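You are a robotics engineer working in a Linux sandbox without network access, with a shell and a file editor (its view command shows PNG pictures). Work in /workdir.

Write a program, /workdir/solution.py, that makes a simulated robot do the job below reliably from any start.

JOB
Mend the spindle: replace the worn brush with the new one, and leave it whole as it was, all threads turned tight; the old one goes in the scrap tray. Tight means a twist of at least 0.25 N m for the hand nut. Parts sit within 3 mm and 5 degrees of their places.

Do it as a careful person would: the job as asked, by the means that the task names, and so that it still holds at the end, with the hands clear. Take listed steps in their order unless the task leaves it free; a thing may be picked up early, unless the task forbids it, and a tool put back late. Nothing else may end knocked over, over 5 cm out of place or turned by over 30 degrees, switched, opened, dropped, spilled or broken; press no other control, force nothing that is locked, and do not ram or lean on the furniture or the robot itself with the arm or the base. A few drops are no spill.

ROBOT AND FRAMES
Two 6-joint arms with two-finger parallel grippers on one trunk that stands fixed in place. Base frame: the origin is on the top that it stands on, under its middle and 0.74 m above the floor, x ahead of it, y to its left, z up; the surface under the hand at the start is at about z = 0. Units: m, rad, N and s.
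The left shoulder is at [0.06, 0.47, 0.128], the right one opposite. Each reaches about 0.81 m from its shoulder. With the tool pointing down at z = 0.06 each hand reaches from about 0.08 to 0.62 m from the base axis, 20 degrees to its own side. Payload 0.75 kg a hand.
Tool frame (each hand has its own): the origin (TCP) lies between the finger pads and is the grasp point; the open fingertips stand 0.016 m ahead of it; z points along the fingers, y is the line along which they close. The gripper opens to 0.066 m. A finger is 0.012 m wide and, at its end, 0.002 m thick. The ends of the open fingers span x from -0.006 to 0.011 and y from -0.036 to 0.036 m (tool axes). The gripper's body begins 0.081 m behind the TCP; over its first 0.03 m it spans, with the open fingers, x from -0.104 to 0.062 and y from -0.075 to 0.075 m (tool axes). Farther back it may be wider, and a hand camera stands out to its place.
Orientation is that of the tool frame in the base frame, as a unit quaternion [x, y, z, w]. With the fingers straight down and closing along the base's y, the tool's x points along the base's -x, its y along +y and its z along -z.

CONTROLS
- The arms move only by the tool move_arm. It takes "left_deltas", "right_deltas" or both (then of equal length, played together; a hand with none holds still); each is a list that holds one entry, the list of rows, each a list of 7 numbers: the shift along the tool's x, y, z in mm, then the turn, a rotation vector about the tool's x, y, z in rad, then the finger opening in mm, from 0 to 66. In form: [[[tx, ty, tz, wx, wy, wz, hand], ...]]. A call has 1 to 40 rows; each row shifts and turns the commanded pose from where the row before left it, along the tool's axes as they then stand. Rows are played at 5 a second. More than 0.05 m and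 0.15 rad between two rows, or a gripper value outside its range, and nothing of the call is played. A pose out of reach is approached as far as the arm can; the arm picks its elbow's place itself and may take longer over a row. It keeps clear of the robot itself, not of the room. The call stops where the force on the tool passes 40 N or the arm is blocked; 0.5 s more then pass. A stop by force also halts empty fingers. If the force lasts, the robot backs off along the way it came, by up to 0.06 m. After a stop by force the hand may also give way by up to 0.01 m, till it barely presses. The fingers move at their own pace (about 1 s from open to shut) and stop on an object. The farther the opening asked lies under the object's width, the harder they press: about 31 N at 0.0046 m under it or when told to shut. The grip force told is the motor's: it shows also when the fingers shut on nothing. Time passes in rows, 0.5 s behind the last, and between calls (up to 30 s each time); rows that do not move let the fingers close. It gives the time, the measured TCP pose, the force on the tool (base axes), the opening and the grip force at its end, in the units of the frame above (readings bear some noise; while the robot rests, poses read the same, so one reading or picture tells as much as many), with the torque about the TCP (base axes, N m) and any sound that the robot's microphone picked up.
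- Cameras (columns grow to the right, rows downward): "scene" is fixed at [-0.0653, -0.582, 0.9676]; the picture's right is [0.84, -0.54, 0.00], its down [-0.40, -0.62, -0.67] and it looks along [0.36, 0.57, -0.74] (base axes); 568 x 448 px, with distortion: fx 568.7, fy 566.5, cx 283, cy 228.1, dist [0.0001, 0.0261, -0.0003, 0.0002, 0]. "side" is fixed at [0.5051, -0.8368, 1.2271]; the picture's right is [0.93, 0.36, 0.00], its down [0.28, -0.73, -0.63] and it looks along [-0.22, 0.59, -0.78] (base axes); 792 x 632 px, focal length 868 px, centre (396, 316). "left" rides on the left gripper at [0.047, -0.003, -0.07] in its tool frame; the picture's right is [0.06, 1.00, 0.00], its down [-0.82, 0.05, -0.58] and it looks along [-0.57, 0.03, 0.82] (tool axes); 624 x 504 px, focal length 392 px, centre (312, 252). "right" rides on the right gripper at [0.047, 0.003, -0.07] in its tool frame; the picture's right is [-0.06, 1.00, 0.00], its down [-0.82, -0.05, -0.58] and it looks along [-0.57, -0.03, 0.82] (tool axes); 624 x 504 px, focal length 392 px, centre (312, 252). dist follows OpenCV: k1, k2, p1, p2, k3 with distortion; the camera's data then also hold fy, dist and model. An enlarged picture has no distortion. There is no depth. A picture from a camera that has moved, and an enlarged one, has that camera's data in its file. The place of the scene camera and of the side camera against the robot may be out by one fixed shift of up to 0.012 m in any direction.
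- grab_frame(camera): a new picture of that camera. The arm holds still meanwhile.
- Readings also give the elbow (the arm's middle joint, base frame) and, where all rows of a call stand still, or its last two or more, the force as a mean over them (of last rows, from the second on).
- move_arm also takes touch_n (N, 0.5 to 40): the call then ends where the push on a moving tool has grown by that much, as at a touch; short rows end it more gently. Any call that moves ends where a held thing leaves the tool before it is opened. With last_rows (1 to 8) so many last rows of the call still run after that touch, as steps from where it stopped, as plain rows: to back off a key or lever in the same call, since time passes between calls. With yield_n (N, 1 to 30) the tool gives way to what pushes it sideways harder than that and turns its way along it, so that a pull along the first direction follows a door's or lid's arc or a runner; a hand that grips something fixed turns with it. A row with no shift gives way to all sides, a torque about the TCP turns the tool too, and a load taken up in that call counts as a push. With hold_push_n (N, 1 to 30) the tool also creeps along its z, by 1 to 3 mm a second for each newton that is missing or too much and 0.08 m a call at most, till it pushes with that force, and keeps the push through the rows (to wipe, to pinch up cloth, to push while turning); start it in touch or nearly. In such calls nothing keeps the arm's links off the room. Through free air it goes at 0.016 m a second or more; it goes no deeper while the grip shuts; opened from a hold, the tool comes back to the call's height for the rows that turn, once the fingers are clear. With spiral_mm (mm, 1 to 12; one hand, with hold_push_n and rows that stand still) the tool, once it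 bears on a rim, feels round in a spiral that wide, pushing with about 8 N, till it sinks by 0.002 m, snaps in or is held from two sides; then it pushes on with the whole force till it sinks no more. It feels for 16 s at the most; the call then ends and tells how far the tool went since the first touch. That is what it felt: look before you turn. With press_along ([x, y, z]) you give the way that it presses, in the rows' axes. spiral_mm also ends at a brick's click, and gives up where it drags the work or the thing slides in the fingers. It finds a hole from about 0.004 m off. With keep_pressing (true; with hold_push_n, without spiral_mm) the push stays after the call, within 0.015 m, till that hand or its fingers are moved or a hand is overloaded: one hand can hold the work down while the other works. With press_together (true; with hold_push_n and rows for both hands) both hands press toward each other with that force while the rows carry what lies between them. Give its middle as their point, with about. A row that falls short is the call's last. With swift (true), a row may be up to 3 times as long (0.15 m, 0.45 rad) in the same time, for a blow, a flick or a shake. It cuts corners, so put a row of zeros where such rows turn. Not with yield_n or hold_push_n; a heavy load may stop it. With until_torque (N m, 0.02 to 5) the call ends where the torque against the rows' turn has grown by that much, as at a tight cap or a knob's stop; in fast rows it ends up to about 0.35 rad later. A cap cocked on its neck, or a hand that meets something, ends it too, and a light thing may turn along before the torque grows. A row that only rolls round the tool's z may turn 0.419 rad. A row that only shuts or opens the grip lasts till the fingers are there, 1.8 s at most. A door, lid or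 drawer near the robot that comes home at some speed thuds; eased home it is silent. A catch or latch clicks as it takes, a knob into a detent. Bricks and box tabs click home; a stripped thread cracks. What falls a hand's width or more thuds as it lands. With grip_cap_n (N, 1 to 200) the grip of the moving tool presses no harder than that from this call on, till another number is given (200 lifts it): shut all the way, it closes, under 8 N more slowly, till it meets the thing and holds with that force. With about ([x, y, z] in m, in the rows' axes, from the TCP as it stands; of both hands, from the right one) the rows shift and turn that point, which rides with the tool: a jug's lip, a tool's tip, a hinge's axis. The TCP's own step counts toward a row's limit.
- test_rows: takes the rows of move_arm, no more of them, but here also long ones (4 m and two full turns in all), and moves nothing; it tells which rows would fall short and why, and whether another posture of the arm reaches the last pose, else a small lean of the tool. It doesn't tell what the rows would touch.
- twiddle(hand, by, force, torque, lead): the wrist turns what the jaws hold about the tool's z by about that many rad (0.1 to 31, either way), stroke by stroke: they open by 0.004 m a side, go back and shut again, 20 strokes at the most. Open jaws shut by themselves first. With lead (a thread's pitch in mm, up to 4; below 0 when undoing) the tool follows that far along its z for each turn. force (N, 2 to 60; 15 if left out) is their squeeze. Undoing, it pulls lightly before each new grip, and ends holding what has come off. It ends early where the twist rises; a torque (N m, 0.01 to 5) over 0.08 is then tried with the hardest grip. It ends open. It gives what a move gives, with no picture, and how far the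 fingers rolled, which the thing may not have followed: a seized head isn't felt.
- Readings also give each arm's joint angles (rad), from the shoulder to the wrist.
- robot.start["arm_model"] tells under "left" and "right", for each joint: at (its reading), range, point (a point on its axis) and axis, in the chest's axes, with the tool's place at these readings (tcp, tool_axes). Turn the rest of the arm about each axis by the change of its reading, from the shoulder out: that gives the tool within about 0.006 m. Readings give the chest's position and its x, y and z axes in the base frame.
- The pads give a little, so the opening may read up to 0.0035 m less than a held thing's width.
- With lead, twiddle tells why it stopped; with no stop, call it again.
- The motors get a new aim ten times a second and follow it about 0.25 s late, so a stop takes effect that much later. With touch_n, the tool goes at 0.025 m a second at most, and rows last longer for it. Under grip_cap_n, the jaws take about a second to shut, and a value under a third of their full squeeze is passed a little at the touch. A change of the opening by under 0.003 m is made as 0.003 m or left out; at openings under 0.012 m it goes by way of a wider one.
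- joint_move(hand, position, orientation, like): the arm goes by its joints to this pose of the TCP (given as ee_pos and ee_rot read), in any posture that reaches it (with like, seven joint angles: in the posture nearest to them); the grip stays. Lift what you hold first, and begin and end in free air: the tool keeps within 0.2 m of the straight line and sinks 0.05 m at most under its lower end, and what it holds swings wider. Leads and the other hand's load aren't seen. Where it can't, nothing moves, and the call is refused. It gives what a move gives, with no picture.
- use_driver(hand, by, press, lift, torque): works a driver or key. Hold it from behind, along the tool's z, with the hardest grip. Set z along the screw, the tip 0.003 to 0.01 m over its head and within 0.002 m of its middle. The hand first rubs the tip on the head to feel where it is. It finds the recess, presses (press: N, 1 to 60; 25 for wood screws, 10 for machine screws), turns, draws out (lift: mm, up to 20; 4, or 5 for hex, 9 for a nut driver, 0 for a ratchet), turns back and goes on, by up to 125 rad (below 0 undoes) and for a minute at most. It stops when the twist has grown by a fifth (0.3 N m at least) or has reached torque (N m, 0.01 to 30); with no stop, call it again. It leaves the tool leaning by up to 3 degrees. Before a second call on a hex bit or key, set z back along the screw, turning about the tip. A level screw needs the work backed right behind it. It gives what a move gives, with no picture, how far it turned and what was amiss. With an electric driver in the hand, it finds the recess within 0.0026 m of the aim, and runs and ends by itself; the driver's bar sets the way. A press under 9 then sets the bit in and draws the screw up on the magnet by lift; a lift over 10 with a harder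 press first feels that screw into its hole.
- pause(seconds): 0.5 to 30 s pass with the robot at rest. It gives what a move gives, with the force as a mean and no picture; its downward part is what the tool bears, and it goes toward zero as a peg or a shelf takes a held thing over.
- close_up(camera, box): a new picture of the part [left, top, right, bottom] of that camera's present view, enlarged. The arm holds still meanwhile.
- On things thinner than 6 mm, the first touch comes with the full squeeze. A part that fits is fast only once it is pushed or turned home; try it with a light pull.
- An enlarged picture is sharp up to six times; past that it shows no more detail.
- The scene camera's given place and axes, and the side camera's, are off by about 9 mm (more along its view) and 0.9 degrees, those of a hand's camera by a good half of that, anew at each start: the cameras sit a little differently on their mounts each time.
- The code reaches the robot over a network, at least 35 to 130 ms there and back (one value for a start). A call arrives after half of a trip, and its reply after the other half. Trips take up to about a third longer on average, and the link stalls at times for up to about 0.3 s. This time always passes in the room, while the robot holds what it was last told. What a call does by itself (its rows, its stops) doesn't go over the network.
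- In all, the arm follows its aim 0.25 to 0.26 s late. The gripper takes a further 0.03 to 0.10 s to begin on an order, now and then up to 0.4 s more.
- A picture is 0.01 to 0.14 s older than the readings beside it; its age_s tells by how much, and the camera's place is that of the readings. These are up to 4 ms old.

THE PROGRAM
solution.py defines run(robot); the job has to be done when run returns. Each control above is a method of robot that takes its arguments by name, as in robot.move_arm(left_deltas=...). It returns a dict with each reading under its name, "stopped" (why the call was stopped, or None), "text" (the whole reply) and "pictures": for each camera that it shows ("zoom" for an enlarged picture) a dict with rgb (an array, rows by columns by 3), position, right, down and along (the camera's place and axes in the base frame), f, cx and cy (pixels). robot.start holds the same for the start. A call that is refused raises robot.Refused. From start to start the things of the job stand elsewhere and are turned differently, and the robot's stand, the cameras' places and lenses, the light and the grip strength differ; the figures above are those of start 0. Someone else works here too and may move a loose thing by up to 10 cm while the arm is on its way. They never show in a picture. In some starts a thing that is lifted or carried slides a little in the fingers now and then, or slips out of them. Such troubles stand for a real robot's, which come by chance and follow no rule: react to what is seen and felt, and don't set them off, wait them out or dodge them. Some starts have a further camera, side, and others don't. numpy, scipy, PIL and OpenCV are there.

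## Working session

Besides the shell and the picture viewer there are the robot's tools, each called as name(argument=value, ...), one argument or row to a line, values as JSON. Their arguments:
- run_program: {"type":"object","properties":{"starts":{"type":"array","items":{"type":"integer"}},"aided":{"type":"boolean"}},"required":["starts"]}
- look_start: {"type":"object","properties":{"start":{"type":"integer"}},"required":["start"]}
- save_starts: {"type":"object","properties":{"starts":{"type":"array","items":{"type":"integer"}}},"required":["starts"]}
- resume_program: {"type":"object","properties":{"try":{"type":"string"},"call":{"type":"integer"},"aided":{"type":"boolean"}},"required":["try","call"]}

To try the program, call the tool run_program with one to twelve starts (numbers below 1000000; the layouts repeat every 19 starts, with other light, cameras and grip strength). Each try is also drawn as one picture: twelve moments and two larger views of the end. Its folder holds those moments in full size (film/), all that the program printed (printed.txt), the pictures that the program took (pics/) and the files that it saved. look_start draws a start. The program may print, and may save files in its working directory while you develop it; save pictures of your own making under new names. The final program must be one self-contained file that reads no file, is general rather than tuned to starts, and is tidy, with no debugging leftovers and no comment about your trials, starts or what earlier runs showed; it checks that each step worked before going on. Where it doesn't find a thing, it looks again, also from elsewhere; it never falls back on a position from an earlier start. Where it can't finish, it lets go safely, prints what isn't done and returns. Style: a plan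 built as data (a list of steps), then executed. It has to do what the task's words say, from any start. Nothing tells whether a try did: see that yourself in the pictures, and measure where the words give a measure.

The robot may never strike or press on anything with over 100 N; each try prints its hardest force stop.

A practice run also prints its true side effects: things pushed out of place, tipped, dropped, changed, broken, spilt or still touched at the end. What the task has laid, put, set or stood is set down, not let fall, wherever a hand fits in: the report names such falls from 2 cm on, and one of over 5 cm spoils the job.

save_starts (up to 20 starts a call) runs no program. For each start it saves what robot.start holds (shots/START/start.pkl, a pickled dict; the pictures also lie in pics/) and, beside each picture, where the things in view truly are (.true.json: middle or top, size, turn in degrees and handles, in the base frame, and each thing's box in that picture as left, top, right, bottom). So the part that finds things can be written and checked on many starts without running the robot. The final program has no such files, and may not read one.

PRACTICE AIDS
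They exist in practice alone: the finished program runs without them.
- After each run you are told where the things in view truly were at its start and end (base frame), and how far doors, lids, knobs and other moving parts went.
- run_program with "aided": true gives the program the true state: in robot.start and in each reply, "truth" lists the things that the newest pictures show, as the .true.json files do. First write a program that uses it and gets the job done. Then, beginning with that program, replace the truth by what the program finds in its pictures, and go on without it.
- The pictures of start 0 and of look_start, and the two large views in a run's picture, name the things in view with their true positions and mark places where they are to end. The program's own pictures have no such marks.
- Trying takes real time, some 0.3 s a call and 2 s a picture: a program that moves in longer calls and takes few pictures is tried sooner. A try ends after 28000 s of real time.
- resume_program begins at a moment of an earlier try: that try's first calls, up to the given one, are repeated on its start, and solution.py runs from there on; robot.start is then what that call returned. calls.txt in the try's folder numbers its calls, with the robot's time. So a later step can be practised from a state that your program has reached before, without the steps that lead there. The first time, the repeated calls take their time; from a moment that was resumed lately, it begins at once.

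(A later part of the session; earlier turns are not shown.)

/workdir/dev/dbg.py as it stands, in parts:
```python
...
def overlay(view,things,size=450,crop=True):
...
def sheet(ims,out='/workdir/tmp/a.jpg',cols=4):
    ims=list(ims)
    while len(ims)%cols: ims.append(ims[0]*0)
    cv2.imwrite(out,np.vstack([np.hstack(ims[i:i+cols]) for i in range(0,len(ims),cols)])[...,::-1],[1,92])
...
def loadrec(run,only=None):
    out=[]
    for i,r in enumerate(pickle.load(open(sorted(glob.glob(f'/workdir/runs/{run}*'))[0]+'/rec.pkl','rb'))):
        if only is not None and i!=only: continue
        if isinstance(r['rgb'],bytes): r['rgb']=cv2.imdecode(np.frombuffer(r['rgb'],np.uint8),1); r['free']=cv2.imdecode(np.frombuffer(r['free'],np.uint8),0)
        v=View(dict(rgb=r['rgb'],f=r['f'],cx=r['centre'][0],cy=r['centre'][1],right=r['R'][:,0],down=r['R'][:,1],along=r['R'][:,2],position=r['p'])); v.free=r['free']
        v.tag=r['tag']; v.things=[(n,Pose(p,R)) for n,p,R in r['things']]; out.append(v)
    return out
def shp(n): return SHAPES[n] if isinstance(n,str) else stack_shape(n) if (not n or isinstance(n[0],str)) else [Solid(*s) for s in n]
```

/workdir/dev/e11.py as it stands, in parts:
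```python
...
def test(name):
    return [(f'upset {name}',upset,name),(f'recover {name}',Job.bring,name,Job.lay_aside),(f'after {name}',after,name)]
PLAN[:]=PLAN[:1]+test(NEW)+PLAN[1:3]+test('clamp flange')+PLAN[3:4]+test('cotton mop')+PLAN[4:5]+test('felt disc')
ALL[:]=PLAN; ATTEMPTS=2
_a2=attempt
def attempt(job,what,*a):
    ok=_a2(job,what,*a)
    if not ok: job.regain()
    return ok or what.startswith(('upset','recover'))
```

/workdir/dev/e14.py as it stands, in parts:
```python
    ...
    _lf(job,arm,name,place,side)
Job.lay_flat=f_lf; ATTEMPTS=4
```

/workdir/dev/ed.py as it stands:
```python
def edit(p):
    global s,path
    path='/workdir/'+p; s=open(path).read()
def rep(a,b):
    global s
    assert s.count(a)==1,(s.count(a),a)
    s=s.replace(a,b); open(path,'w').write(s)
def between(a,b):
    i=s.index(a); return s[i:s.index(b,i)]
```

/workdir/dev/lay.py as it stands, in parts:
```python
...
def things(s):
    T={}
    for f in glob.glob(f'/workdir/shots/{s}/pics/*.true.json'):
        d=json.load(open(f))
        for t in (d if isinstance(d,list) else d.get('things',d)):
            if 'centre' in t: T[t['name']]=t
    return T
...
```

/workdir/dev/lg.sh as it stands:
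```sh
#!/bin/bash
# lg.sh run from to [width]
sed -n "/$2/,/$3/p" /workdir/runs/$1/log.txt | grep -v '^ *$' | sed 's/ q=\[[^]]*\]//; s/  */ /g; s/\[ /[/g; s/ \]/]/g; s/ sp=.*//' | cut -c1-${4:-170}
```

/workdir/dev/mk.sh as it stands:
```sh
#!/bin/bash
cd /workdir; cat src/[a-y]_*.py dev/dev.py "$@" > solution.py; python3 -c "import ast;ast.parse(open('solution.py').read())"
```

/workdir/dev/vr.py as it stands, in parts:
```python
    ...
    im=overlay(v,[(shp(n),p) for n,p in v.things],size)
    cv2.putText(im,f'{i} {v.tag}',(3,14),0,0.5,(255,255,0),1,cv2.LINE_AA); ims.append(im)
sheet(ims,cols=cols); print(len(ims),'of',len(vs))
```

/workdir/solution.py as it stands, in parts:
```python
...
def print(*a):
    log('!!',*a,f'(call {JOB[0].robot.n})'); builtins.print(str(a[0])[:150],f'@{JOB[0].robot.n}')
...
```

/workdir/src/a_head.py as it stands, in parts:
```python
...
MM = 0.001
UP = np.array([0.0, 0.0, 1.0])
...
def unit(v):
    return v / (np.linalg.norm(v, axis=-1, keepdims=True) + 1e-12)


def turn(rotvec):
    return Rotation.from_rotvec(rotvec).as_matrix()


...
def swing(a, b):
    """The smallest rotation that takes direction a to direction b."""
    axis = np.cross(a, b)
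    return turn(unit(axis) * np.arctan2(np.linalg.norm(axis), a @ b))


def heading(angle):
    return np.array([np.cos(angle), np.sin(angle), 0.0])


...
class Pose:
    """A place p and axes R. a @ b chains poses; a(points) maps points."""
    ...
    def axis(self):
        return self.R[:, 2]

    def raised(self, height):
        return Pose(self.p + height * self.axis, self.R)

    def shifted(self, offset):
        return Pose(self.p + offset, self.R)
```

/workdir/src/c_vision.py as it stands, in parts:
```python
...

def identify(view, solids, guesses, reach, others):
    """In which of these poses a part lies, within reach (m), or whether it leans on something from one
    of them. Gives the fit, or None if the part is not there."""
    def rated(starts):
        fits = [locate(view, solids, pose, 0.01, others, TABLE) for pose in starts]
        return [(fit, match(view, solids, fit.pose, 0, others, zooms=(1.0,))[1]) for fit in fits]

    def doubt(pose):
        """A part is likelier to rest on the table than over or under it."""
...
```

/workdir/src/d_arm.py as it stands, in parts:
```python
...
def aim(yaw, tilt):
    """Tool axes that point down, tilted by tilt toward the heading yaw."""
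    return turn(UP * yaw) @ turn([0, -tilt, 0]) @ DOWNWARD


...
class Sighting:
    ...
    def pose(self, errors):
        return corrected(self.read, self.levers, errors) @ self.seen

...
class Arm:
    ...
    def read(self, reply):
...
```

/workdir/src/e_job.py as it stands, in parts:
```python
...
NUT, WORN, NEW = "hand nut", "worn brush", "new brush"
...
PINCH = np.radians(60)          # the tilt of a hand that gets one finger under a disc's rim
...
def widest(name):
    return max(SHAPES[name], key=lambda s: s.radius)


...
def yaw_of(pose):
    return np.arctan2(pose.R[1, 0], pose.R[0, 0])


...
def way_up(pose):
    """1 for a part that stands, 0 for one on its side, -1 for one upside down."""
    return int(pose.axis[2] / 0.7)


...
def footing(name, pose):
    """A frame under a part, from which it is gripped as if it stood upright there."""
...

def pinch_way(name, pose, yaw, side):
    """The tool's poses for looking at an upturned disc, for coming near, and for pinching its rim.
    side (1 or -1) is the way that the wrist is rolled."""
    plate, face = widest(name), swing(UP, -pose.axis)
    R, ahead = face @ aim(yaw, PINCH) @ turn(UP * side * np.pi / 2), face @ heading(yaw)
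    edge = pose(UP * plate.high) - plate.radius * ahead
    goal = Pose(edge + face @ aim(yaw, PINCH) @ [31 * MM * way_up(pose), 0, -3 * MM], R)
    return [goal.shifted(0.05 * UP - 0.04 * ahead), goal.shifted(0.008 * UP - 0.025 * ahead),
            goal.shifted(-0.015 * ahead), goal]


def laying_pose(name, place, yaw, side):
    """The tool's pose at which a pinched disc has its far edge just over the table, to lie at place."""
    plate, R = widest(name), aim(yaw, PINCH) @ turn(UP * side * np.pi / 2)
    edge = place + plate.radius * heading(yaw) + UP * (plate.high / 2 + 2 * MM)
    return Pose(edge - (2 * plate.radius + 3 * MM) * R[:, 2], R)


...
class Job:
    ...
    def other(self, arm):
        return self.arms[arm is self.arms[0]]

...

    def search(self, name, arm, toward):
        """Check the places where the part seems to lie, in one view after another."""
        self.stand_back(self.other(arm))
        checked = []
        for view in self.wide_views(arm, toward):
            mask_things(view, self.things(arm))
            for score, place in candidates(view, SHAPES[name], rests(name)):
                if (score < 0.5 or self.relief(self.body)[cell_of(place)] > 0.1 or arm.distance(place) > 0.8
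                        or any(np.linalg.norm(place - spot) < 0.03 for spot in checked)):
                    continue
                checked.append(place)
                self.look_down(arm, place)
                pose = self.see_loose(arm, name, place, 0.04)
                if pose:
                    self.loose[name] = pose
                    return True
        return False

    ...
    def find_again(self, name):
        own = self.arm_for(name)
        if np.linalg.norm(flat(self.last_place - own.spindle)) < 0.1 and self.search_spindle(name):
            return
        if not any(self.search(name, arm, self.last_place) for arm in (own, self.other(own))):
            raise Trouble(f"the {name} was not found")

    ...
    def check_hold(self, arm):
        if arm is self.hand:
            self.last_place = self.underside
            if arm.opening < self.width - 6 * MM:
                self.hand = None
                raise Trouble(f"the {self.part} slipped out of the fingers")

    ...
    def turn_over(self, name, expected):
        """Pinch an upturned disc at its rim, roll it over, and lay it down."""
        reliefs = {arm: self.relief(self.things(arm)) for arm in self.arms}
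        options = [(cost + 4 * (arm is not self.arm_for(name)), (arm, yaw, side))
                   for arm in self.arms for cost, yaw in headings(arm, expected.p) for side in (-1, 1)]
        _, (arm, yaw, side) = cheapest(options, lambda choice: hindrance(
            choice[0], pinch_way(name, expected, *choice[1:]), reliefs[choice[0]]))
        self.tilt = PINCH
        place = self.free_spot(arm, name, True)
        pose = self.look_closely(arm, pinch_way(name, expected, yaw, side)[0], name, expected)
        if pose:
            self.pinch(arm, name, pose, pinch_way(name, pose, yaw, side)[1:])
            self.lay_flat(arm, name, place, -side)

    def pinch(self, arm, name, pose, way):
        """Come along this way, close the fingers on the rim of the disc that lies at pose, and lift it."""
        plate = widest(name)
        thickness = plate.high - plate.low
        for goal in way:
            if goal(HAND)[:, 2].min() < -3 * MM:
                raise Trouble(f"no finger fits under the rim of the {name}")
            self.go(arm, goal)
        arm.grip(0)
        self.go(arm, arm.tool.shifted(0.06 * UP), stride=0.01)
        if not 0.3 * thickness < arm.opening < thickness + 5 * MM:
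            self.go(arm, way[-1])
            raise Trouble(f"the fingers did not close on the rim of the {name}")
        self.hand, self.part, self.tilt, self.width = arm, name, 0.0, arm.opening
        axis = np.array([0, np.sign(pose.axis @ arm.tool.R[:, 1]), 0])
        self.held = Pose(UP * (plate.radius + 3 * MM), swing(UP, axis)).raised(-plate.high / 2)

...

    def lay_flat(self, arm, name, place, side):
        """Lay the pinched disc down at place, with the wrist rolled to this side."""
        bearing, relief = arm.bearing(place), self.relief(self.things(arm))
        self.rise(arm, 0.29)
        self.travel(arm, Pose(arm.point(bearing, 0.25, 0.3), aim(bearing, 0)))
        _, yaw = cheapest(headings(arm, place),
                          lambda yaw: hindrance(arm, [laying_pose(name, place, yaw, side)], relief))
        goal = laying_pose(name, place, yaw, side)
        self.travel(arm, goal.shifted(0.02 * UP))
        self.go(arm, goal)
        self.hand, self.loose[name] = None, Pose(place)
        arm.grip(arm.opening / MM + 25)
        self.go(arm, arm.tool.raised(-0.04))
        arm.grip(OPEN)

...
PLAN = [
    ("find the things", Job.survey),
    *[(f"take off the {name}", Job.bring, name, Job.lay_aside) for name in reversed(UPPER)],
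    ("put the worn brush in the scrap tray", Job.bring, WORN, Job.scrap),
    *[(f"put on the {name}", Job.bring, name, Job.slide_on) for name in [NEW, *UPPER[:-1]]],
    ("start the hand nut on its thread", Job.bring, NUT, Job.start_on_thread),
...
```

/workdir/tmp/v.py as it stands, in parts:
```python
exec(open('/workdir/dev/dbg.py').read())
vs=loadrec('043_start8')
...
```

View /workdir/tmp/a.jpg

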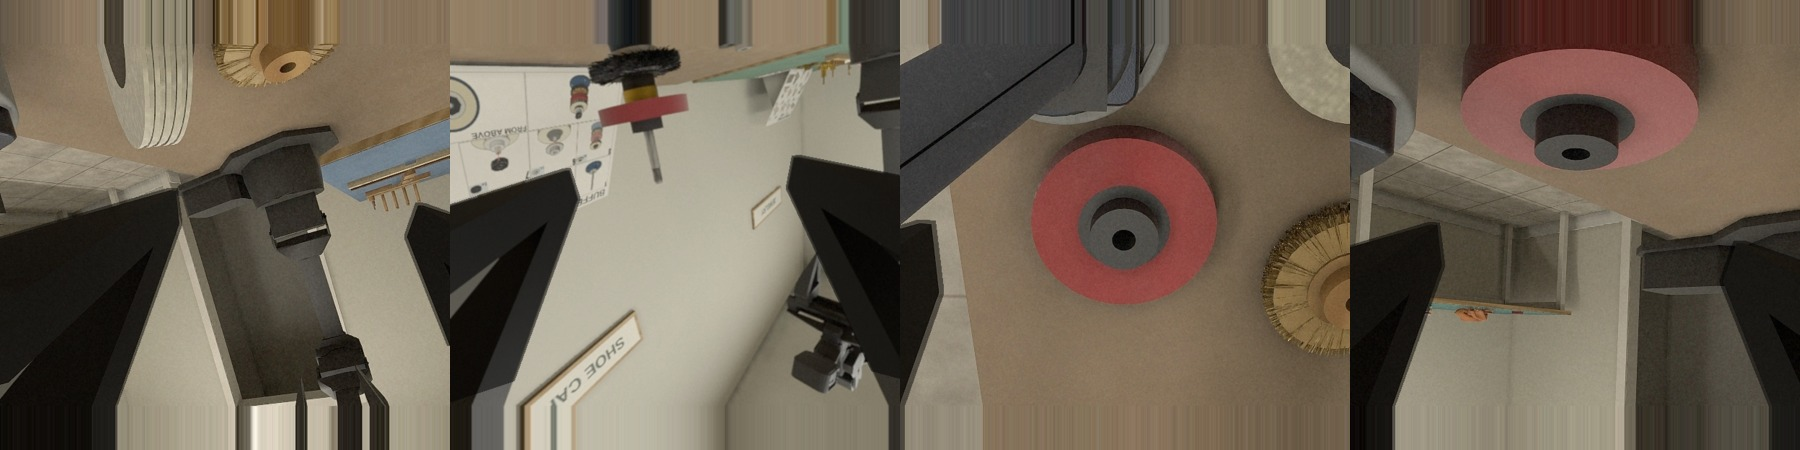

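```bash
cd /workdir && dev/lg.sh 043_start7 'UPSET new' 'call 96' 150 | head -30; python3 - <<'E'
exec(open('/workdir/dev/dbg.py').read())
vs=loadrec('043_start7')
idx=[i for i,v in enumerate(vs) if 'identify' in v.tag and 9<i<20][:8]
ims=[]
for i in idx:
    v=vs[i]; im=overlay(v,[(shp(n),p) for n,p in v.things[:1]],380,False); cv2.putText(im,f'{i} {v.tag}',(3,14),0,0.5,(255,255,0),1); ims.append(im)
sheet(ims)
E
```

```text
UPSET new brush ([150, -188, 51], 90)
== 2 recover new brush (call 48)
 R travel t=144 p=[98.8 -273.6 330.2] F=[-0. -1. -3.] Tz=-0.01 o=66.0 miss [-0.4 0.1 0.2] 0.3
 R travel t=159 p=[188.1 -316.1 329.3] F=[-1. -2. -3.] Tz=0.02 o=66.0 miss [-0.3 0.5 -0.7] 0.2
 R travel t=178 p=[1.8 -279.8 329.7] F=[1. -2. -2.] Tz=0.02 o=66.0 miss [1.4 -0.9 -0.3] 0.4
 R travel t=191 p=[97.3 -273.7 329.7] F=[-1. -2. -3.] Tz=0.01 o=66.0 miss [-1.9 -0. -0.3] 0.5
 R travel t=206 p=[245.4 -397.5 330.4] F=[2. 1. 3.] Tz=-0.01 o=66.0 miss [-0.7 -0.5 0.4] 0.4
 R travel t=222 p=[100.3 -274.9 330.3] F=[0. -0. 1.] Tz=0.00 o=66.0 miss [1.1 -1.2 0.3] 0.4
 R travel t=233 p=[122.8 -278.6 299.1] F=[-1. -2. -3.] Tz=0.07 o=66.0 miss [-1.1 1.7 -0.9] 0.5
 #9 identify like=-0.05 up=1.00 share=0.00 n=0 p=[147.1 -212.2 0.] d=[0. 0. 0.] lean=[0. 0.]
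 R travel t=253 p=[253.8 -513.4 330.3] F=[-2. 1. -2.] Tz=0.01 o=66.0 miss [-1. 1.4 0.3] 0.0
 L travel t=268 p=[78.1 271.9 328.5] F=[0. -2. 3.] Tz=-0.02 o=66.0 miss [-0.4 0.8 -1.5] 0.3
 L travel t=282 p=[171.9 304.2 330.7] F=[-1. 2. -3.] Tz=0.00 o=66.0 miss [0.2 -0.2 0.7] 0.5
 L travel t=297 p=[-18.8 285.3 329.8] F=[-1. -1. 1.] Tz=0.03 o=66.0 miss [0.3 -1.2 -0.2] 0.2
 L travel t=309 p=[78.8 270.5 329.9] F=[-0. 2. -3.] Tz=0.02 o=66.0 miss [0.2 -0.5 -0.1] 0.1
 L travel t=323 p=[133.1 25.9 301.4] F=[-1. 4. -3.] Tz=0.00 o=66.0 miss [-1. -0.5 1.4] 0.2
 #10 identify like=0.52 up=0.00 share=0.88 n=199 p=[169.6 -181.8 58.7] d=[1.7 -6.3 58.7] lean=[-54.71 17.02]
 L travel t=333 p=[93. 272.2 328.7] F=[0. -2. 2.] Tz=0.04 o=66.0 miss [0.5 -0.7 -1.3] 0.2
 R travel t=340 p=[140.1 -241. 173.8] F=[0. -1. 2.] Tz=0.08 o=66.0 miss [1.6 -2.1 -2.2] 0.6
 #11 see_loose share=0.58 n=74 p=[164.4 -104.7 -6.6] d=[-5.3 77.1 -65.3] lean=[-53.68 19.41]
 #12 identify like=-0.06 up=1.00 share=0.00 n=0 p=[146.4 -174.6 8.8] d=[0. 0. 0.] lean=[0. 0.]
!! Trying to recover new brush: the new brush is not where it lay. (call 77)
 R rise t=345 p=[139.6 -239.8 243.2] F=[1. 1. -2.] Tz=-0.12 o=66.0 miss [-0.7 1.3 1.2] 0.5
 R travel t=348 p=[117.8 -277.4 330.9] F=[-1. -1. -3.] Tz=0.02 o=66.0 miss [1.6 0.4 0.9] 0.4
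 R travel t=366 p=[200.4 -327.8 329.9] F=[-2. -2. -3.] Tz=0.02 o=66.0 miss [-0.9 0.5 -0.1] 0.4
 R travel t=379 p=[17.6 -274.9 328.5] F=[1. -2. -3.] Tz=0.02 o=66.0 miss [0.3 -0.5 -1.5] 0.4
 R travel t=393 p=[116. -277.9 330.1] F=[-1. -3. -3.] Tz=-0.01 o=66.0 miss [-0.1 -0. 0.1] 0.2
 R travel t=412 p=[250.6 -413.4 329.3] F=[2. 1. 3.] Tz=0.02 o=66.0 miss [-1.1 0.1 -0.7] 0.4
 R travel t=429 p=[193.6 -212.6 300.1] F=[-2. -2. -2.] Tz=0.01 o=66.0 miss [1. -1.5 0.1] 0.4
 #13 identify like=0.27 up=1.00 share=0.00 n=0 p=[238.2 -122.1 0.] d=[0. 0. 0.] lean=[0. 0.]
```

View /workdir/tmp/a.jpg

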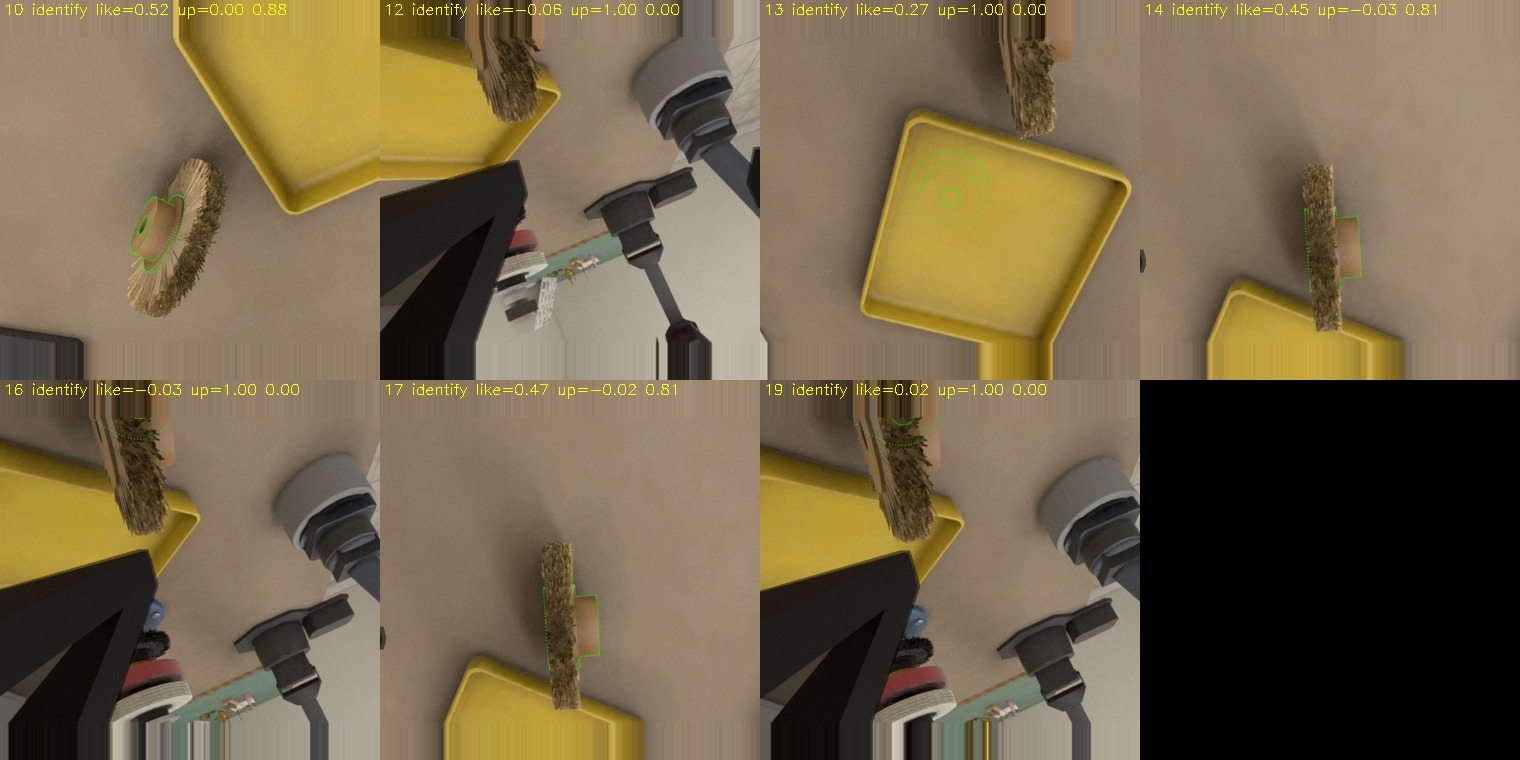

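```bash
cd /workdir && cat > tmp/p.py <<'E'
exec(open('/workdir/dev/ed.py').read())
edit('src/e_job.py')
rep(between('def pinch_way(','def laying_pose('),'''def pinch_way(name, pose, yaw, side):
    """The tool's poses for looking at an upturned disc, for coming near, and for pinching its rim.
    side (1 or -1) is the way that the wrist is rolled. A disc on its edge is pinched from above."""
    plate = widest(name)
    if way_up(pose) == 0:
        yaw, upward = yaw_of(footing(name, pose)) + side * np.pi / 2, unit(UP - pose.axis[2] * pose.axis)
        goal = Pose(pose(UP * plate.high / 2) + (plate.radius + 3 * MM) * upward, swing(UP, upward) @ aim(yaw, 0))
        return [goal.shifted(0.06 * UP - 0.06 * heading(yaw)), goal.raised(-0.04), goal.raised(-0.02), goal]
    face = swing(UP, -pose.axis)
    R, ahead = face @ aim(yaw, PINCH) @ turn(UP * side * np.pi / 2), face @ heading(yaw)
    edge = pose(UP * plate.high) - plate.radius * ahead
    goal = Pose(edge + face @ aim(yaw, PINCH) @ [-31 * MM, 0, -3 * MM], R)
    return [goal.shifted(0.05 * UP - 0.04 * ahead), goal.shifted(0.008 * UP - 0.025 * ahead),
            goal.shifted(-0.015 * ahead), goal]


''')
rep("self.lay_flat(arm, name, place, -side)","self.lay_flat(arm, name, place)")
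rep('''    def lay_flat(self, arm, name, place, side):
        """Lay the pinched disc down at place, with the wrist rolled to this side."""
        bearing, relief = arm.bearing(place), self.relief(self.things(arm))
''','''    def lay_flat(self, arm, name, place):
        """Lay the pinched disc down at place, with the wrist rolled so that its boss is up."""
        bearing, side, relief = arm.bearing(place), np.sign(self.held.axis[1]), self.relief(self.things(arm))
''')
rep("if arm.opening < self.width - 6 * MM:","if arm.opening < max(self.width - 6 * MM, self.width / 3):")
edit('dev/e11.py')
rep("ATTEMPTS=2","ATTEMPTS=4")
rep("return ok or what.startswith(('upset','recover'))","return ok or what.startswith('upset')")
rep("PLAN[:]=PLAN[:1]+test(NEW)+PLAN[1:3]+test('clamp flange')+PLAN[3:4]+test('cotton mop')+PLAN[4:5]+test('felt disc')","PLAN[:]=PLAN[:4]+test('cotton mop')+PLAN[4:5]+test('felt disc')+test(NEW)")
E
python3 tmp/p.py; dev/mk.sh dev/e7.py dev/e11.py
```

```text
(no output)
```

run_program(
  starts=[2,4,12,13,16,17],
  aided=true,
)

```text
start 2: the program ran to its end; ended at 632 s after 298 calls; force stops 0; side effects: none; picture: runs/044_start2/film.png
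truly, at the start (base frame, m): new brush middle [0.325, 0.06, 0.016], turned -37.0 degrees; felt disc middle [0.23, 0.2, 0.1], turned -90.0 degrees; cotton mop middle [0.23, 0.2, 0.131], turned -90.0 degrees; clamp flange middle [0.23, 0.2, 0.155], turned -90.0 degrees; hand nut middle [0.23, 0.2, 0.174], turned -90.0 degrees; worn brush middle [0.23, 0.2, 0.056], turned -90.0 degrees; scrap tray top [0.39, -0.175, 0.004], turned -90.0 degrees; leaflet middle [0.6, 0.108, 0.133], turned -88.0 degrees; scrap tray middle [0.39, -0.175, 0.013], turned -90.0 degrees
truly, at the end (base frame, m): new brush middle [0.134, -0.154, 0.016], turned 58.0 degrees; spacer middle [0.23, 0.2, 0.078], turned -90.0 degrees; felt disc middle [0.213, -0.01, 0.016], turned -29.0 degrees; cotton mop middle [0.402, 0.421, 0.016], turned -63.0 degrees; clamp flange middle [0.301, 0.499, 0.009], turned -14.0 degrees; hand nut middle [0.296, 0.4, 0.011], turned -174.0 degrees; worn brush middle [0.23, 0.2, 0.056], turned -90.0 degrees; scrap tray top [0.39, -0.175, 0.004], turned -90.0 degrees; scrap tray middle [0.39, -0.175, 0.013], turned -90.0 degrees
UPSET cotton mop ([433, 406, 51], 90)
AFTER cotton mop ([402, 421, 16], 0)
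UPSET felt disc ([444, 530, 51], 90)
Trying to recover felt disc: the fingers did not close on the felt disc. @229
AFTER felt disc ([213, -10, 16], 0)
UPSET new brush ([161, -129, 16], 180)
AFTER new brush ([134, -154, 16], 0)
The spindle is mended. @298

start 4: the program ran to its end; ended at 768 s after 293 calls; force stops 0; side effects: none; picture: runs/044_start4/film.png
truly, at the start (base frame, m): new brush middle [0.307, -0.217, 0.016], turned 39.0 degrees; felt disc middle [0.23, 0.2, 0.1], turned -90.0 degrees; cotton mop middle [0.23, 0.2, 0.131], turned -90.0 degrees; clamp flange middle [0.23, 0.2, 0.155], turned -90.0 degrees; hand nut middle [0.23, 0.2, 0.174], turned -90.0 degrees; worn brush middle [0.23, 0.2, 0.056], turned -90.0 degrees; scrap tray top [0.255, -0.008, 0.004], turned 147.0 degrees; leaflet middle [0.541, 0.092, 0.133], turned -102.0 degrees; scrap tray middle [0.255, -0.008, 0.013], turned 147.0 degrees
truly, at the end (base frame, m): 
UPSET cotton mop ([394, 374, 16], 0)
Trying to recover cotton mop: the cotton mop slipped out of the fingers. @149
AFTER cotton mop ([400, 422, 16], 0)
Trying to upset felt disc: the felt disc slipped out of the fingers. @195
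UPSET felt disc ([446, 531, 51], 90)
AFTER felt disc ([257, 610, 16], 0)
UPSET new brush ([169, -199, -6], 180)
Trying to recover new brush: no finger fits under the rim of the new brush. @270
Trying to recover new brush: no finger fits under the rim of the new brush. @278
Trying to recover new brush: no finger fits under the rim of the new brush. @285
Trying to recover new brush: no finger fits under the rim of the new brush. @292
Not done: recover new brush; after new brush. @293

start 12: the program ran to its end; ended at 800 s after 312 calls; force stops 0; side effects: none; picture: runs/044_start12/film.png
truly, at the start (base frame, m): new brush middle [0.351, -0.013, 0.016], turned -12.0 degrees; felt disc middle [0.28, 0.1, 0.1], turned -90.0 degrees; cotton mop middle [0.28, 0.1, 0.131], turned -90.0 degrees; clamp flange middle [0.28, 0.1, 0.155], turned -90.0 degrees; hand nut middle [0.28, 0.1, 0.174], turned -90.0 degrees; worn brush middle [0.28, 0.1, 0.056], turned -90.0 degrees; scrap tray top [0.2, -0.205, 0.004], turned -77.0 degrees; scrap tray middle [0.2, -0.205, 0.013], turned -77.0 degrees; leaflet middle [0.578, 0.035, 0.133], turned -90.0 degrees
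truly, at the end (base frame, m): new brush middle [0.363, -0.327, 0.016], turned -98.0 degrees; spacer middle [0.28, 0.1, 0.078], turned -90.0 degrees; felt disc middle [0.304, 0.509, 0.016], turned -51.0 degrees; cotton mop middle [0.358, 0.294, 0.016], turned -54.0 degrees; clamp flange middle [0.295, 0.395, 0.009], turned -39.0 degrees; hand nut middle [0.242, 0.308, 0.011], turned 159.0 degrees; worn brush middle [0.28, 0.1, 0.056], turned -90.0 degrees; scrap tray top [0.198, -0.204, 0.004], turned -77.0 degrees; scrap tray middle [0.198, -0.204, 0.013], turned -77.0 degrees; leaflet middle [0.578, 0.035, 0.133], turned -90.0 degrees
UPSET cotton mop ([451, 324, 51], 90)
AFTER cotton mop ([358, 294, 16], 0)
UPSET felt disc ([422, 392, 51], 90)
AFTER felt disc ([304, 509, 16], 0)
UPSET new brush ([298, -296, 30], 18)
Trying to recover new brush: the new brush was not found. @285
Trying to recover new brush: the new brush is not where it lay. @291
AFTER new brush ([363, -327, 16], 0)
The spindle is mended. @312

start 13: the program ran to its end; ended at 569 s after 272 calls; force stops 0; side effects: none; picture: runs/044_start13/film.png
truly, at the start (base frame, m): new brush middle [0.085, -0.163, 0.016], turned 70.0 degrees; felt disc middle [0.28, 0.15, 0.1], turned -90.0 degrees; cotton mop middle [0.28, 0.15, 0.131], turned -90.0 degrees; clamp flange middle [0.28, 0.15, 0.155], turned -90.0 degrees; hand nut middle [0.28, 0.15, 0.174], turned -90.0 degrees; worn brush middle [0.28, 0.15, 0.056], turned -90.0 degrees; scrap tray top [0.44, -0.225, 0.004], turned -90.0 degrees; leaflet middle [0.582, 0.103, 0.133], turned -95.0 degrees; scrap tray middle [0.44, -0.225, 0.013], turned -90.0 degrees
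truly, at the end (base frame, m): new brush middle [0.167, -0.159, 0.016], turned 24.0 degrees; spacer middle [0.28, 0.15, 0.078], turned -90.0 degrees; felt disc middle [0.283, 0.572, 0.016], turned -25.0 degrees; cotton mop middle [0.382, 0.372, 0.016], turned -31.0 degrees; clamp flange middle [0.3, 0.453, 0.009], turned -37.0 degrees; hand nut middle [0.278, 0.358, 0.011], turned 175.0 degrees; worn brush middle [0.28, 0.15, 0.056], turned -90.0 degrees; scrap tray top [0.44, -0.225, 0.004], turned -90.0 degrees; scrap tray middle [0.44, -0.225, 0.013], turned -90.0 degrees
UPSET cotton mop ([382, 384, 16], 0)
AFTER cotton mop ([382, 372, 16], 0)
UPSET felt disc ([430, 477, 51], 90)
AFTER felt disc ([283, 572, 16], 0)
UPSET new brush ([220, -239, 51], 90)
AFTER new brush ([167, -159, 16], 0)
The spindle is mended. @272

start 16: the program ran to its end; ended at 1216 s after 413 calls; force stops 0; side effects: none; picture: runs/044_start16/film.png
truly, at the start (base frame, m): new brush middle [0.186, -0.096, 0.016], turned -150.0 degrees; felt disc middle [0.28, 0.15, 0.1], turned -90.0 degrees; cotton mop middle [0.28, 0.15, 0.131], turned -90.0 degrees; clamp flange middle [0.28, 0.15, 0.155], turned -90.0 degrees; hand nut middle [0.28, 0.15, 0.174], turned -90.0 degrees; worn brush middle [0.28, 0.15, 0.056], turned -90.0 degrees; scrap tray top [0.44, -0.225, 0.004], turned -90.0 degrees; leaflet middle [0.507, 0.119, 0.133], turned -80.0 degrees; scrap tray middle [0.44, -0.225, 0.013], turned -90.0 degrees
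truly, at the end (base frame, m): new brush middle [0.168, -0.157, 0.016], turned -22.0 degrees; spacer middle [0.28, 0.15, 0.078], turned -90.0 degrees; felt disc middle [0.245, 0.629, 0.016], turned -65.0 degrees; cotton mop middle [0.396, 0.462, 0.016], turned 63.0 degrees; clamp flange middle [0.293, 0.525, 0.009], turned -20.0 degrees; hand nut middle [0.296, 0.421, 0.011], turned -169.0 degrees; worn brush middle [0.28, 0.15, 0.056], turned -90.0 degrees; scrap tray top [0.44, -0.225, 0.004], turned -90.0 degrees; scrap tray middle [0.44, -0.225, 0.013], turned -90.0 degrees; leaflet middle [0.507, 0.119, 0.133], turned -80.0 degrees
UPSET cotton mop ([383, 385, 16], 0)
AFTER cotton mop ([396, 462, 16], 0)
UPSET felt disc ([378, 587, 51], 90)
AFTER felt disc ([245, 629, 16], 0)
UPSET new brush ([238, -258, 51], 90)
Trying to recover new brush: the fingers did not close on the rim of the new brush. @288
Trying to recover new brush: the fingers did not close on the rim of the new brush. @324
Trying to recover new brush: the fingers did not close on the rim of the new brush. @353
AFTER new brush ([168, -157, 16], 0)
The spindle is mended. @413

start 17: the program ran to its end; ended at 1200 s after 413 calls; force stops 0; side effects: none; picture: runs/044_start17/film.png
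truly, at the start (base frame, m): new brush middle [0.211, 0.005, 0.016], turned 142.0 degrees; felt disc middle [0.28, 0.15, 0.1], turned -90.0 degrees; cotton mop middle [0.28, 0.15, 0.131], turned -90.0 degrees; clamp flange middle [0.28, 0.15, 0.155], turned -90.0 degrees; hand nut middle [0.28, 0.15, 0.174], turned -90.0 degrees; worn brush middle [0.28, 0.15, 0.056], turned -90.0 degrees; scrap tray top [0.24, -0.192, 0.004], turned -95.0 degrees; leaflet middle [0.528, 0.108, 0.133], turned -107.0 degrees; scrap tray middle [0.24, -0.192, 0.013], turned -95.0 degrees
truly, at the end (base frame, m): new brush middle [0.379, -0.285, 0.051], turned 61.0 degrees; spacer middle [0.28, 0.15, 0.078], turned -90.0 degrees; felt disc middle [0.282, 0.58, 0.016], turned -15.0 degrees; cotton mop middle [0.417, 0.45, 0.016], turned 100.0 degrees; clamp flange middle [0.302, 0.463, 0.009], turned -35.0 degrees; hand nut middle [0.277, 0.364, 0.011], turned 175.0 degrees; worn brush middle [0.28, 0.15, 0.056], turned -90.0 degrees; scrap tray top [0.24, -0.192, 0.004], turned -95.0 degrees; scrap tray middle [0.24, -0.192, 0.013], turned -95.0 degrees
Trying to upset cotton mop: the cotton mop slipped out of the fingers. @138
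UPSET cotton mop ([474, 473, 16], 180)
AFTER cotton mop ([417, 450, 16], 0)
UPSET felt disc ([342, 575, 51], 90)
AFTER felt disc ([282, 580, 16], 0)
Trying to upset new brush: the new brush slipped out of the fingers. @268
UPSET new brush ([376, -282, 51], 90)
Trying to recover new brush: the new brush was not found. @323
Trying to recover new brush: the new brush was not found. @359
Trying to recover new brush: the new brush was not found. @391
Trying to recover new brush: the fingers did not close on the rim of the new brush. @410
Not done: recover new brush; after new brush. @413
```

```bash
cd /workdir && for r in 044_start16 044_start17 044_start13; do echo $r; dev/lg.sh $r 'UPSET new' 'AFTER new' 150 | grep -v 'travel\|grasp\|bear_down\|rise\|share=0.00' | head -34; done
```

```text
044_start16
UPSET new brush ([238, -258, 51], 90)
== 12 recover new brush (call 257)
 #34 identify like=0.60 up=0.00 share=0.92 n=192 p=[221.8 -263.6 60.2] d=[-6.2 -7.3 60.2] lean=[11.29 56.17]
 #35 see_loose share=0.79 n=87 p=[231.7 -274.3 53.9] d=[10. -10.7 -6.3] lean=[10.51 56.31]
 #36 identify like=0.67 up=-0.02 share=0.82 n=90 p=[231.7 -274.3 54.1] d=[5.1 -34.6 43.8] lean=[10.47 56.32]
 R pinch t=666 p=[232.7 -266. 145.6] F=[0. -0. 2.] Tz=-0.01 o=66.1 miss [-0.7 -0.8 -1.3] 0.2
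 R pinch t=668 p=[231.3 -268.1 126.1] F=[0. 0. 2.] Tz=0.01 o=66.1 miss [-2. -2.5 -0.8] 0.5
 R pinch t=668 p=[233. -264.4 106.3] F=[0. 0. 2.] Tz=-0.01 o=66.1 miss [-0.2 1.6 -0.6] 0.2
 R pinch grip t=670 p=[233.3 -264.5 105.4] F=[0. 0. 1.] Tz=0.00 o=17.5 
 R pinch t=672 p=[233.7 -264.5 166.7] F=[1. 1. -3.] Tz=-0.05 o=17.5 miss [0.3 -0.1 1.2] 0.4
 R pinch t=673 p=[232.7 -265.4 106.3] F=[0. 0. 1.] Tz=-0.02 o=17.5 miss [-0.5 0.6 -0.6] 0.3
!! Trying to recover new brush: the fingers did not close on the rim of the new brush. (call 288)
 R regain grip t=674 p=[232.6 -265.6 105.5] F=[0. 0. 1.] Tz=-0.01 o=65.8 
 #39 identify like=0.66 up=0.00 share=0.88 n=181 p=[78.2 -235.8 60.] d=[-2.7 -12.4 60.] lean=[11.85 56.06]
 #40 see_loose share=0.88 n=95 p=[88.2 -247.3 53.6] d=[10. -11.5 -6.4] lean=[10.75 56.27]
 #41 identify like=0.69 up=-0.02 share=0.84 n=92 p=[88.1 -247.4 53.6] d=[4.9 -35.3 43.5] lean=[10.89 56.24]
 R pinch t=857 p=[87.4 -237.7 146.4] F=[1. 3. 1.] Tz=0.02 o=65.8 miss [-2.5 0.6 -0.] 0.4
 R pinch t=858 p=[90.1 -239.1 126.7] F=[0. 0. 2.] Tz=-0.01 o=65.8 miss [0.3 -0.3 0.2] 0.3
 R pinch t=858 p=[90.2 -237.3 106.8] F=[-1. 1. 2.] Tz=0.01 o=65.8 miss [0.5 1.9 0.4] 0.3
 R pinch grip t=860 p=[90.6 -237.8 105.1] F=[-0. 2. 1.] Tz=0.02 o=17.5 
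 R pinch t=862 p=[90.8 -239.5 165.6] F=[0. 1. -4.] Tz=-0.01 o=17.5 miss [0.2 -1.7 0.5] 0.3
 R pinch t=863 p=[90. -239. 108.1] F=[1. 1. 1.] Tz=-0.01 o=17.5 miss [0.3 0.2 1.6] 0.2
!! Trying to recover new brush: the fingers did not close on the rim of the new brush. (call 324)
 R regain grip t=865 p=[90. -238.8 107.] F=[-0. 1. 2.] Tz=-0.03 o=65.8 
 #42 identify like=0.66 up=0.00 share=0.81 n=167 p=[92. -240.9 59.9] d=[-4.6 -7.8 59.9] lean=[12.29 55.96]
 #43 see_loose share=0.83 n=85 p=[101.8 -252.7 53.6] d=[9.8 -11.8 -6.3] lean=[11.3 56.16]
 #44 identify like=0.67 up=-0.04 share=0.81 n=88 p=[101. -252.9 55.3] d=[3.8 -35.8 45.3] lean=[11.65 56.05]
 R pinch t=992 p=[102. -242.7 148.5] F=[0. 3. 2.] Tz=-0.04 o=65.8 miss [-1.2 -0.5 0.6] 0.2
 R pinch t=993 p=[104. -243. 127.9] F=[1. 1. 3.] Tz=0.00 o=65.8 miss [0.9 -0.1 -0.] 0.3
 R pinch t=994 p=[104. -243.8 107.7] F=[-1. 1. 2.] Tz=-0.01 o=65.8 miss [1.1 -0.1 -0.3] 0.3
 R pinch grip t=996 p=[103. -244. 107.1] F=[0. 1. 1.] Tz=0.00 o=17.5 
 R pinch t=998 p=[103.7 -244.6 167.4] F=[-0. 1. -4.] Tz=-0.02 o=17.5 miss [0.7 -0.6 0.3] 0.1
 R pinch t=999 p=[102.8 -242.4 108.4] F=[0. -0. 2.] Tz=0.00 o=17.5 miss [-0.1 1.4 0.4] 0.1
!! Trying to recover new brush: the fingers did not close on the rim of the new brush. (call 353)
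044_start17
UPSET new brush ([376, -282, 51], 90)
== 12 recover new brush (call 289)
!! Trying to recover new brush: the new brush was not found. (call 323)
!! Trying to recover new brush: the new brush was not found. (call 359)
!! Trying to recover new brush: the new brush was not found. (call 391)
 #41 identify like=0.49 up=-0.00 share=0.95 n=177 p=[369.5 -272.3 54.5] d=[-4.9 0.7 54.5] lean=[50.48 -27.11]
 #42 see_loose share=0.82 n=89 p=[370.1 -270. 54.2] d=[0.6 2.3 -0.3] lean=[50.17 -27.66]
 #43 identify like=0.66 up=-0.01 share=0.86 n=89 p=[370.1 -270.2 54.] d=[-20.8 13.6 49.5] lean=[50.23 -27.55]
 R pinch t=1183 p=[376.9 -272.1 142.9] F=[5. 3. 1.] Tz=0.00 o=66.0 miss [-0.4 2. -3.9] 0.4
 R pinch t=1184 p=[376.3 -273.9 129.3] F=[1. 1. 2.] Tz=0.00 o=66.0 miss [-0.8 0.1 2.4] 0.4
 R pinch t=1186 p=[376.9 -273.7 107.5] F=[0. 0. 1.] Tz=0.00 o=66.0 miss [-0.1 0.2 0.6] 0.3
 R pinch grip t=1187 p=[376.4 -274.1 106.5] F=[0. 0. 2.] Tz=-0.01 o=17.5 
 R pinch t=1189 p=[376.4 -275. 165.7] F=[1. -0. -4.] Tz=0.01 o=17.5 miss [-0. -0.9 -0.8] 0.3
 R pinch t=1191 p=[379.3 -274.4 108.4] F=[1. 1. 1.] Tz=-0.01 o=17.5 miss [2.3 -0.4 1.6] 0.3
!! Trying to recover new brush: the fingers did not close on the rim of the new brush. (call 410)
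 R regain grip t=1192 p=[379.6 -274.7 108.3] F=[1. 1. 2.] Tz=0.00 o=66.0 
== x let go safely (call 412)
!! Not done: recover new brush; after new brush. (call 413)
errors left [-0.01 0.19 0.19 1.98 0.27 -2.56 -0.16 -0.29 0.09 0.02 0.06 0.18 -0.18 2.78 -0.84 0.34 0.14] [0.27 0.15 0.]
errors right [-0. 0.24 0.33 1.2 -3.03 -1.77 -0.41 -0.11 -0.17 0.1 0.07 0.13 0.07 0.68 0.52 -0.63 -0.1] [0.28 0.15 0.]
044_start13
UPSET new brush ([220, -239, 51], 90)
== 12 recover new brush (call 238)
 #32 identify like=0.60 up=-0.01 share=0.90 n=158 p=[217.5 -253.3 56.1] d=[-1.9 -18.9 56.1] lean=[2.7 57.23]
 #33 see_loose share=0.78 n=84 p=[216.9 -253.2 54.2] d=[-0.6 0.1 -1.9] lean=[3.33 57.18]
 #34 identify like=0.67 up=-0.02 share=0.82 n=85 p=[217. -253.1 54.2] d=[-1.7 -24. 48.3] lean=[3.06 57.21]
 R pinch t=521 p=[214.2 -246.9 146.4] F=[-2. -2. -1.] Tz=-0.05 o=66.0 miss [-3.2 -2.6 -0.6] 0.3
 R pinch t=522 p=[216.8 -244.1 128.3] F=[0. -0. 2.] Tz=-0.01 o=66.0 miss [-0.6 0.5 1.3] 0.5
 R pinch t=523 p=[217.5 -246.2 106.4] F=[1. 1. 2.] Tz=0.00 o=66.0 miss [0.1 -1.2 -0.6] 0.3
 R pinch grip t=524 p=[217.8 -246.2 105.9] F=[0. 1. 2.] Tz=-0.03 o=17.3 
 R pinch t=526 p=[218.8 -246.8 164.4] F=[1. 1. -4.] Tz=0.02 o=17.3 miss [1. -0.6 -1.5] 0.3
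 R lay_flat* t=538 p=[163.6 -161.4 29.6] F=[1. 1. 1.] Tz=0.10 o=17.3 miss [-0.2 0.6 1.4] 0.2
 R lay_flat grip t=539 p=[181.1 -200.2 62.1] F=[1. 1. 1.] Tz=0.14 o=42.5 
 R lay_flat t=540 p=[194.2 -233.4 80.3] F=[-1. 0. -4.] Tz=-0.15 o=42.5 miss [-0.9 -1.4 -1.7] 0.1
 R lay_flat grip t=542 p=[194.2 -233.6 80.7] F=[-0. 0. -3.] Tz=-0.04 o=66.0 
 GRIP new brush up=1 at [165. -165. 0.] axis [0. 0. 1.] -> right yaw-b 0.60 tilt 52 None cost 0.6
 #35 see_loose share=0.98 n=250 p=[165.9 -168.4 1.] d=[0.9 -3.4 1.] lean=[0.32 0.26]
 R close_on grip t=555 p=[166.2 -172.1 33.2] F=[1. 1. 2.] Tz=-0.01 o=36.7 
 R pick_up* t=556 p=[164.9 -169.7 39.] F=[-0. 0. -4.] Tz=-0.12 o=36.4 miss [-0.4 -1. -1.7] 0.7
 R lower_onto* t=561 p=[164.3 -164.5 13.4] F=[0. 0. 1.] Tz=0.08 o=36.4 miss [-0.8 0.4 -1.6] 0.2
 R let_go grip t=568 p=[166.1 -168.9 32.3] F=[-0. 0. -1.] Tz=0.03 o=66.0 
 R let_go t=569 p=[168.5 -167.5 58.5] F=[0. 0. -3.] Tz=0.05 o=66.0 miss [2.5 1.4 1.2] 0.9
== 13 after new brush (call 271)
AFTER new brush ([167, -159, 16], 0)
```

```bash
cd /workdir && cat > tmp/p.py <<'E'
exec(open('/workdir/dev/ed.py').read())
edit('src/e_job.py')
rep("arm.opening < thickness + 5 * MM:","arm.opening < thickness + 8 * MM:")
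rep('''    def search(self, name, arm, toward):
        """Check the places where the part seems to lie, in one view after another."""''','''    def search(self, name, arm, toward, likeness=0.5):
        """Check the places that look at least this much like the part, in one view after another."""''')
rep("if (score < 0.5 or self.relief","if (score < likeness or self.relief")
rep("        if not any(self.search(name, arm, self.last_place) for arm in (own, self.other(own))):","""        if not any(self.search(name, arm, self.last_place, likeness)
                   for likeness in (0.5, 0.4) for arm in (own, self.other(own))):""")
E
python3 tmp/p.py; cat src/[a-y]_*.py > solution.py; cp -r src tmp/src_045; python3 - <<'E'
import ast,builtins,re
s=open('/workdir/solution.py').read(); t=ast.parse(s)
print(len(s.splitlines()),max(map(len,s.splitlines())))
defs={n.name for n in ast.walk(t) if isinstance(n,(ast.FunctionDef,ast.ClassDef))}|{n.id for n in ast.walk(t) if isinstance(n,ast.Name) and isinstance(n.ctx,ast.Store)}|{a.arg for a in ast.walk(t) if isinstance(a,ast.arg)}|{'np','cv2','Rotation','suppress','trouble'}
used={n.id for n in ast.walk(t) if isinstance(n,ast.Name) and isinstance(n.ctx,ast.Load)}; attrs={n.attr for n in ast.walk(t) if isinstance(n,ast.Attribute)}
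print('undefined',used-defs-set(dir(builtins))); print('unused',defs-used-attrs)
print(re.findall(r'open\(|truth|pickle',s))
E
```

```text
1864 117
undefined set()
unused {'run', '__call__', '_', '__matmul__', '__init__'}
[]
```

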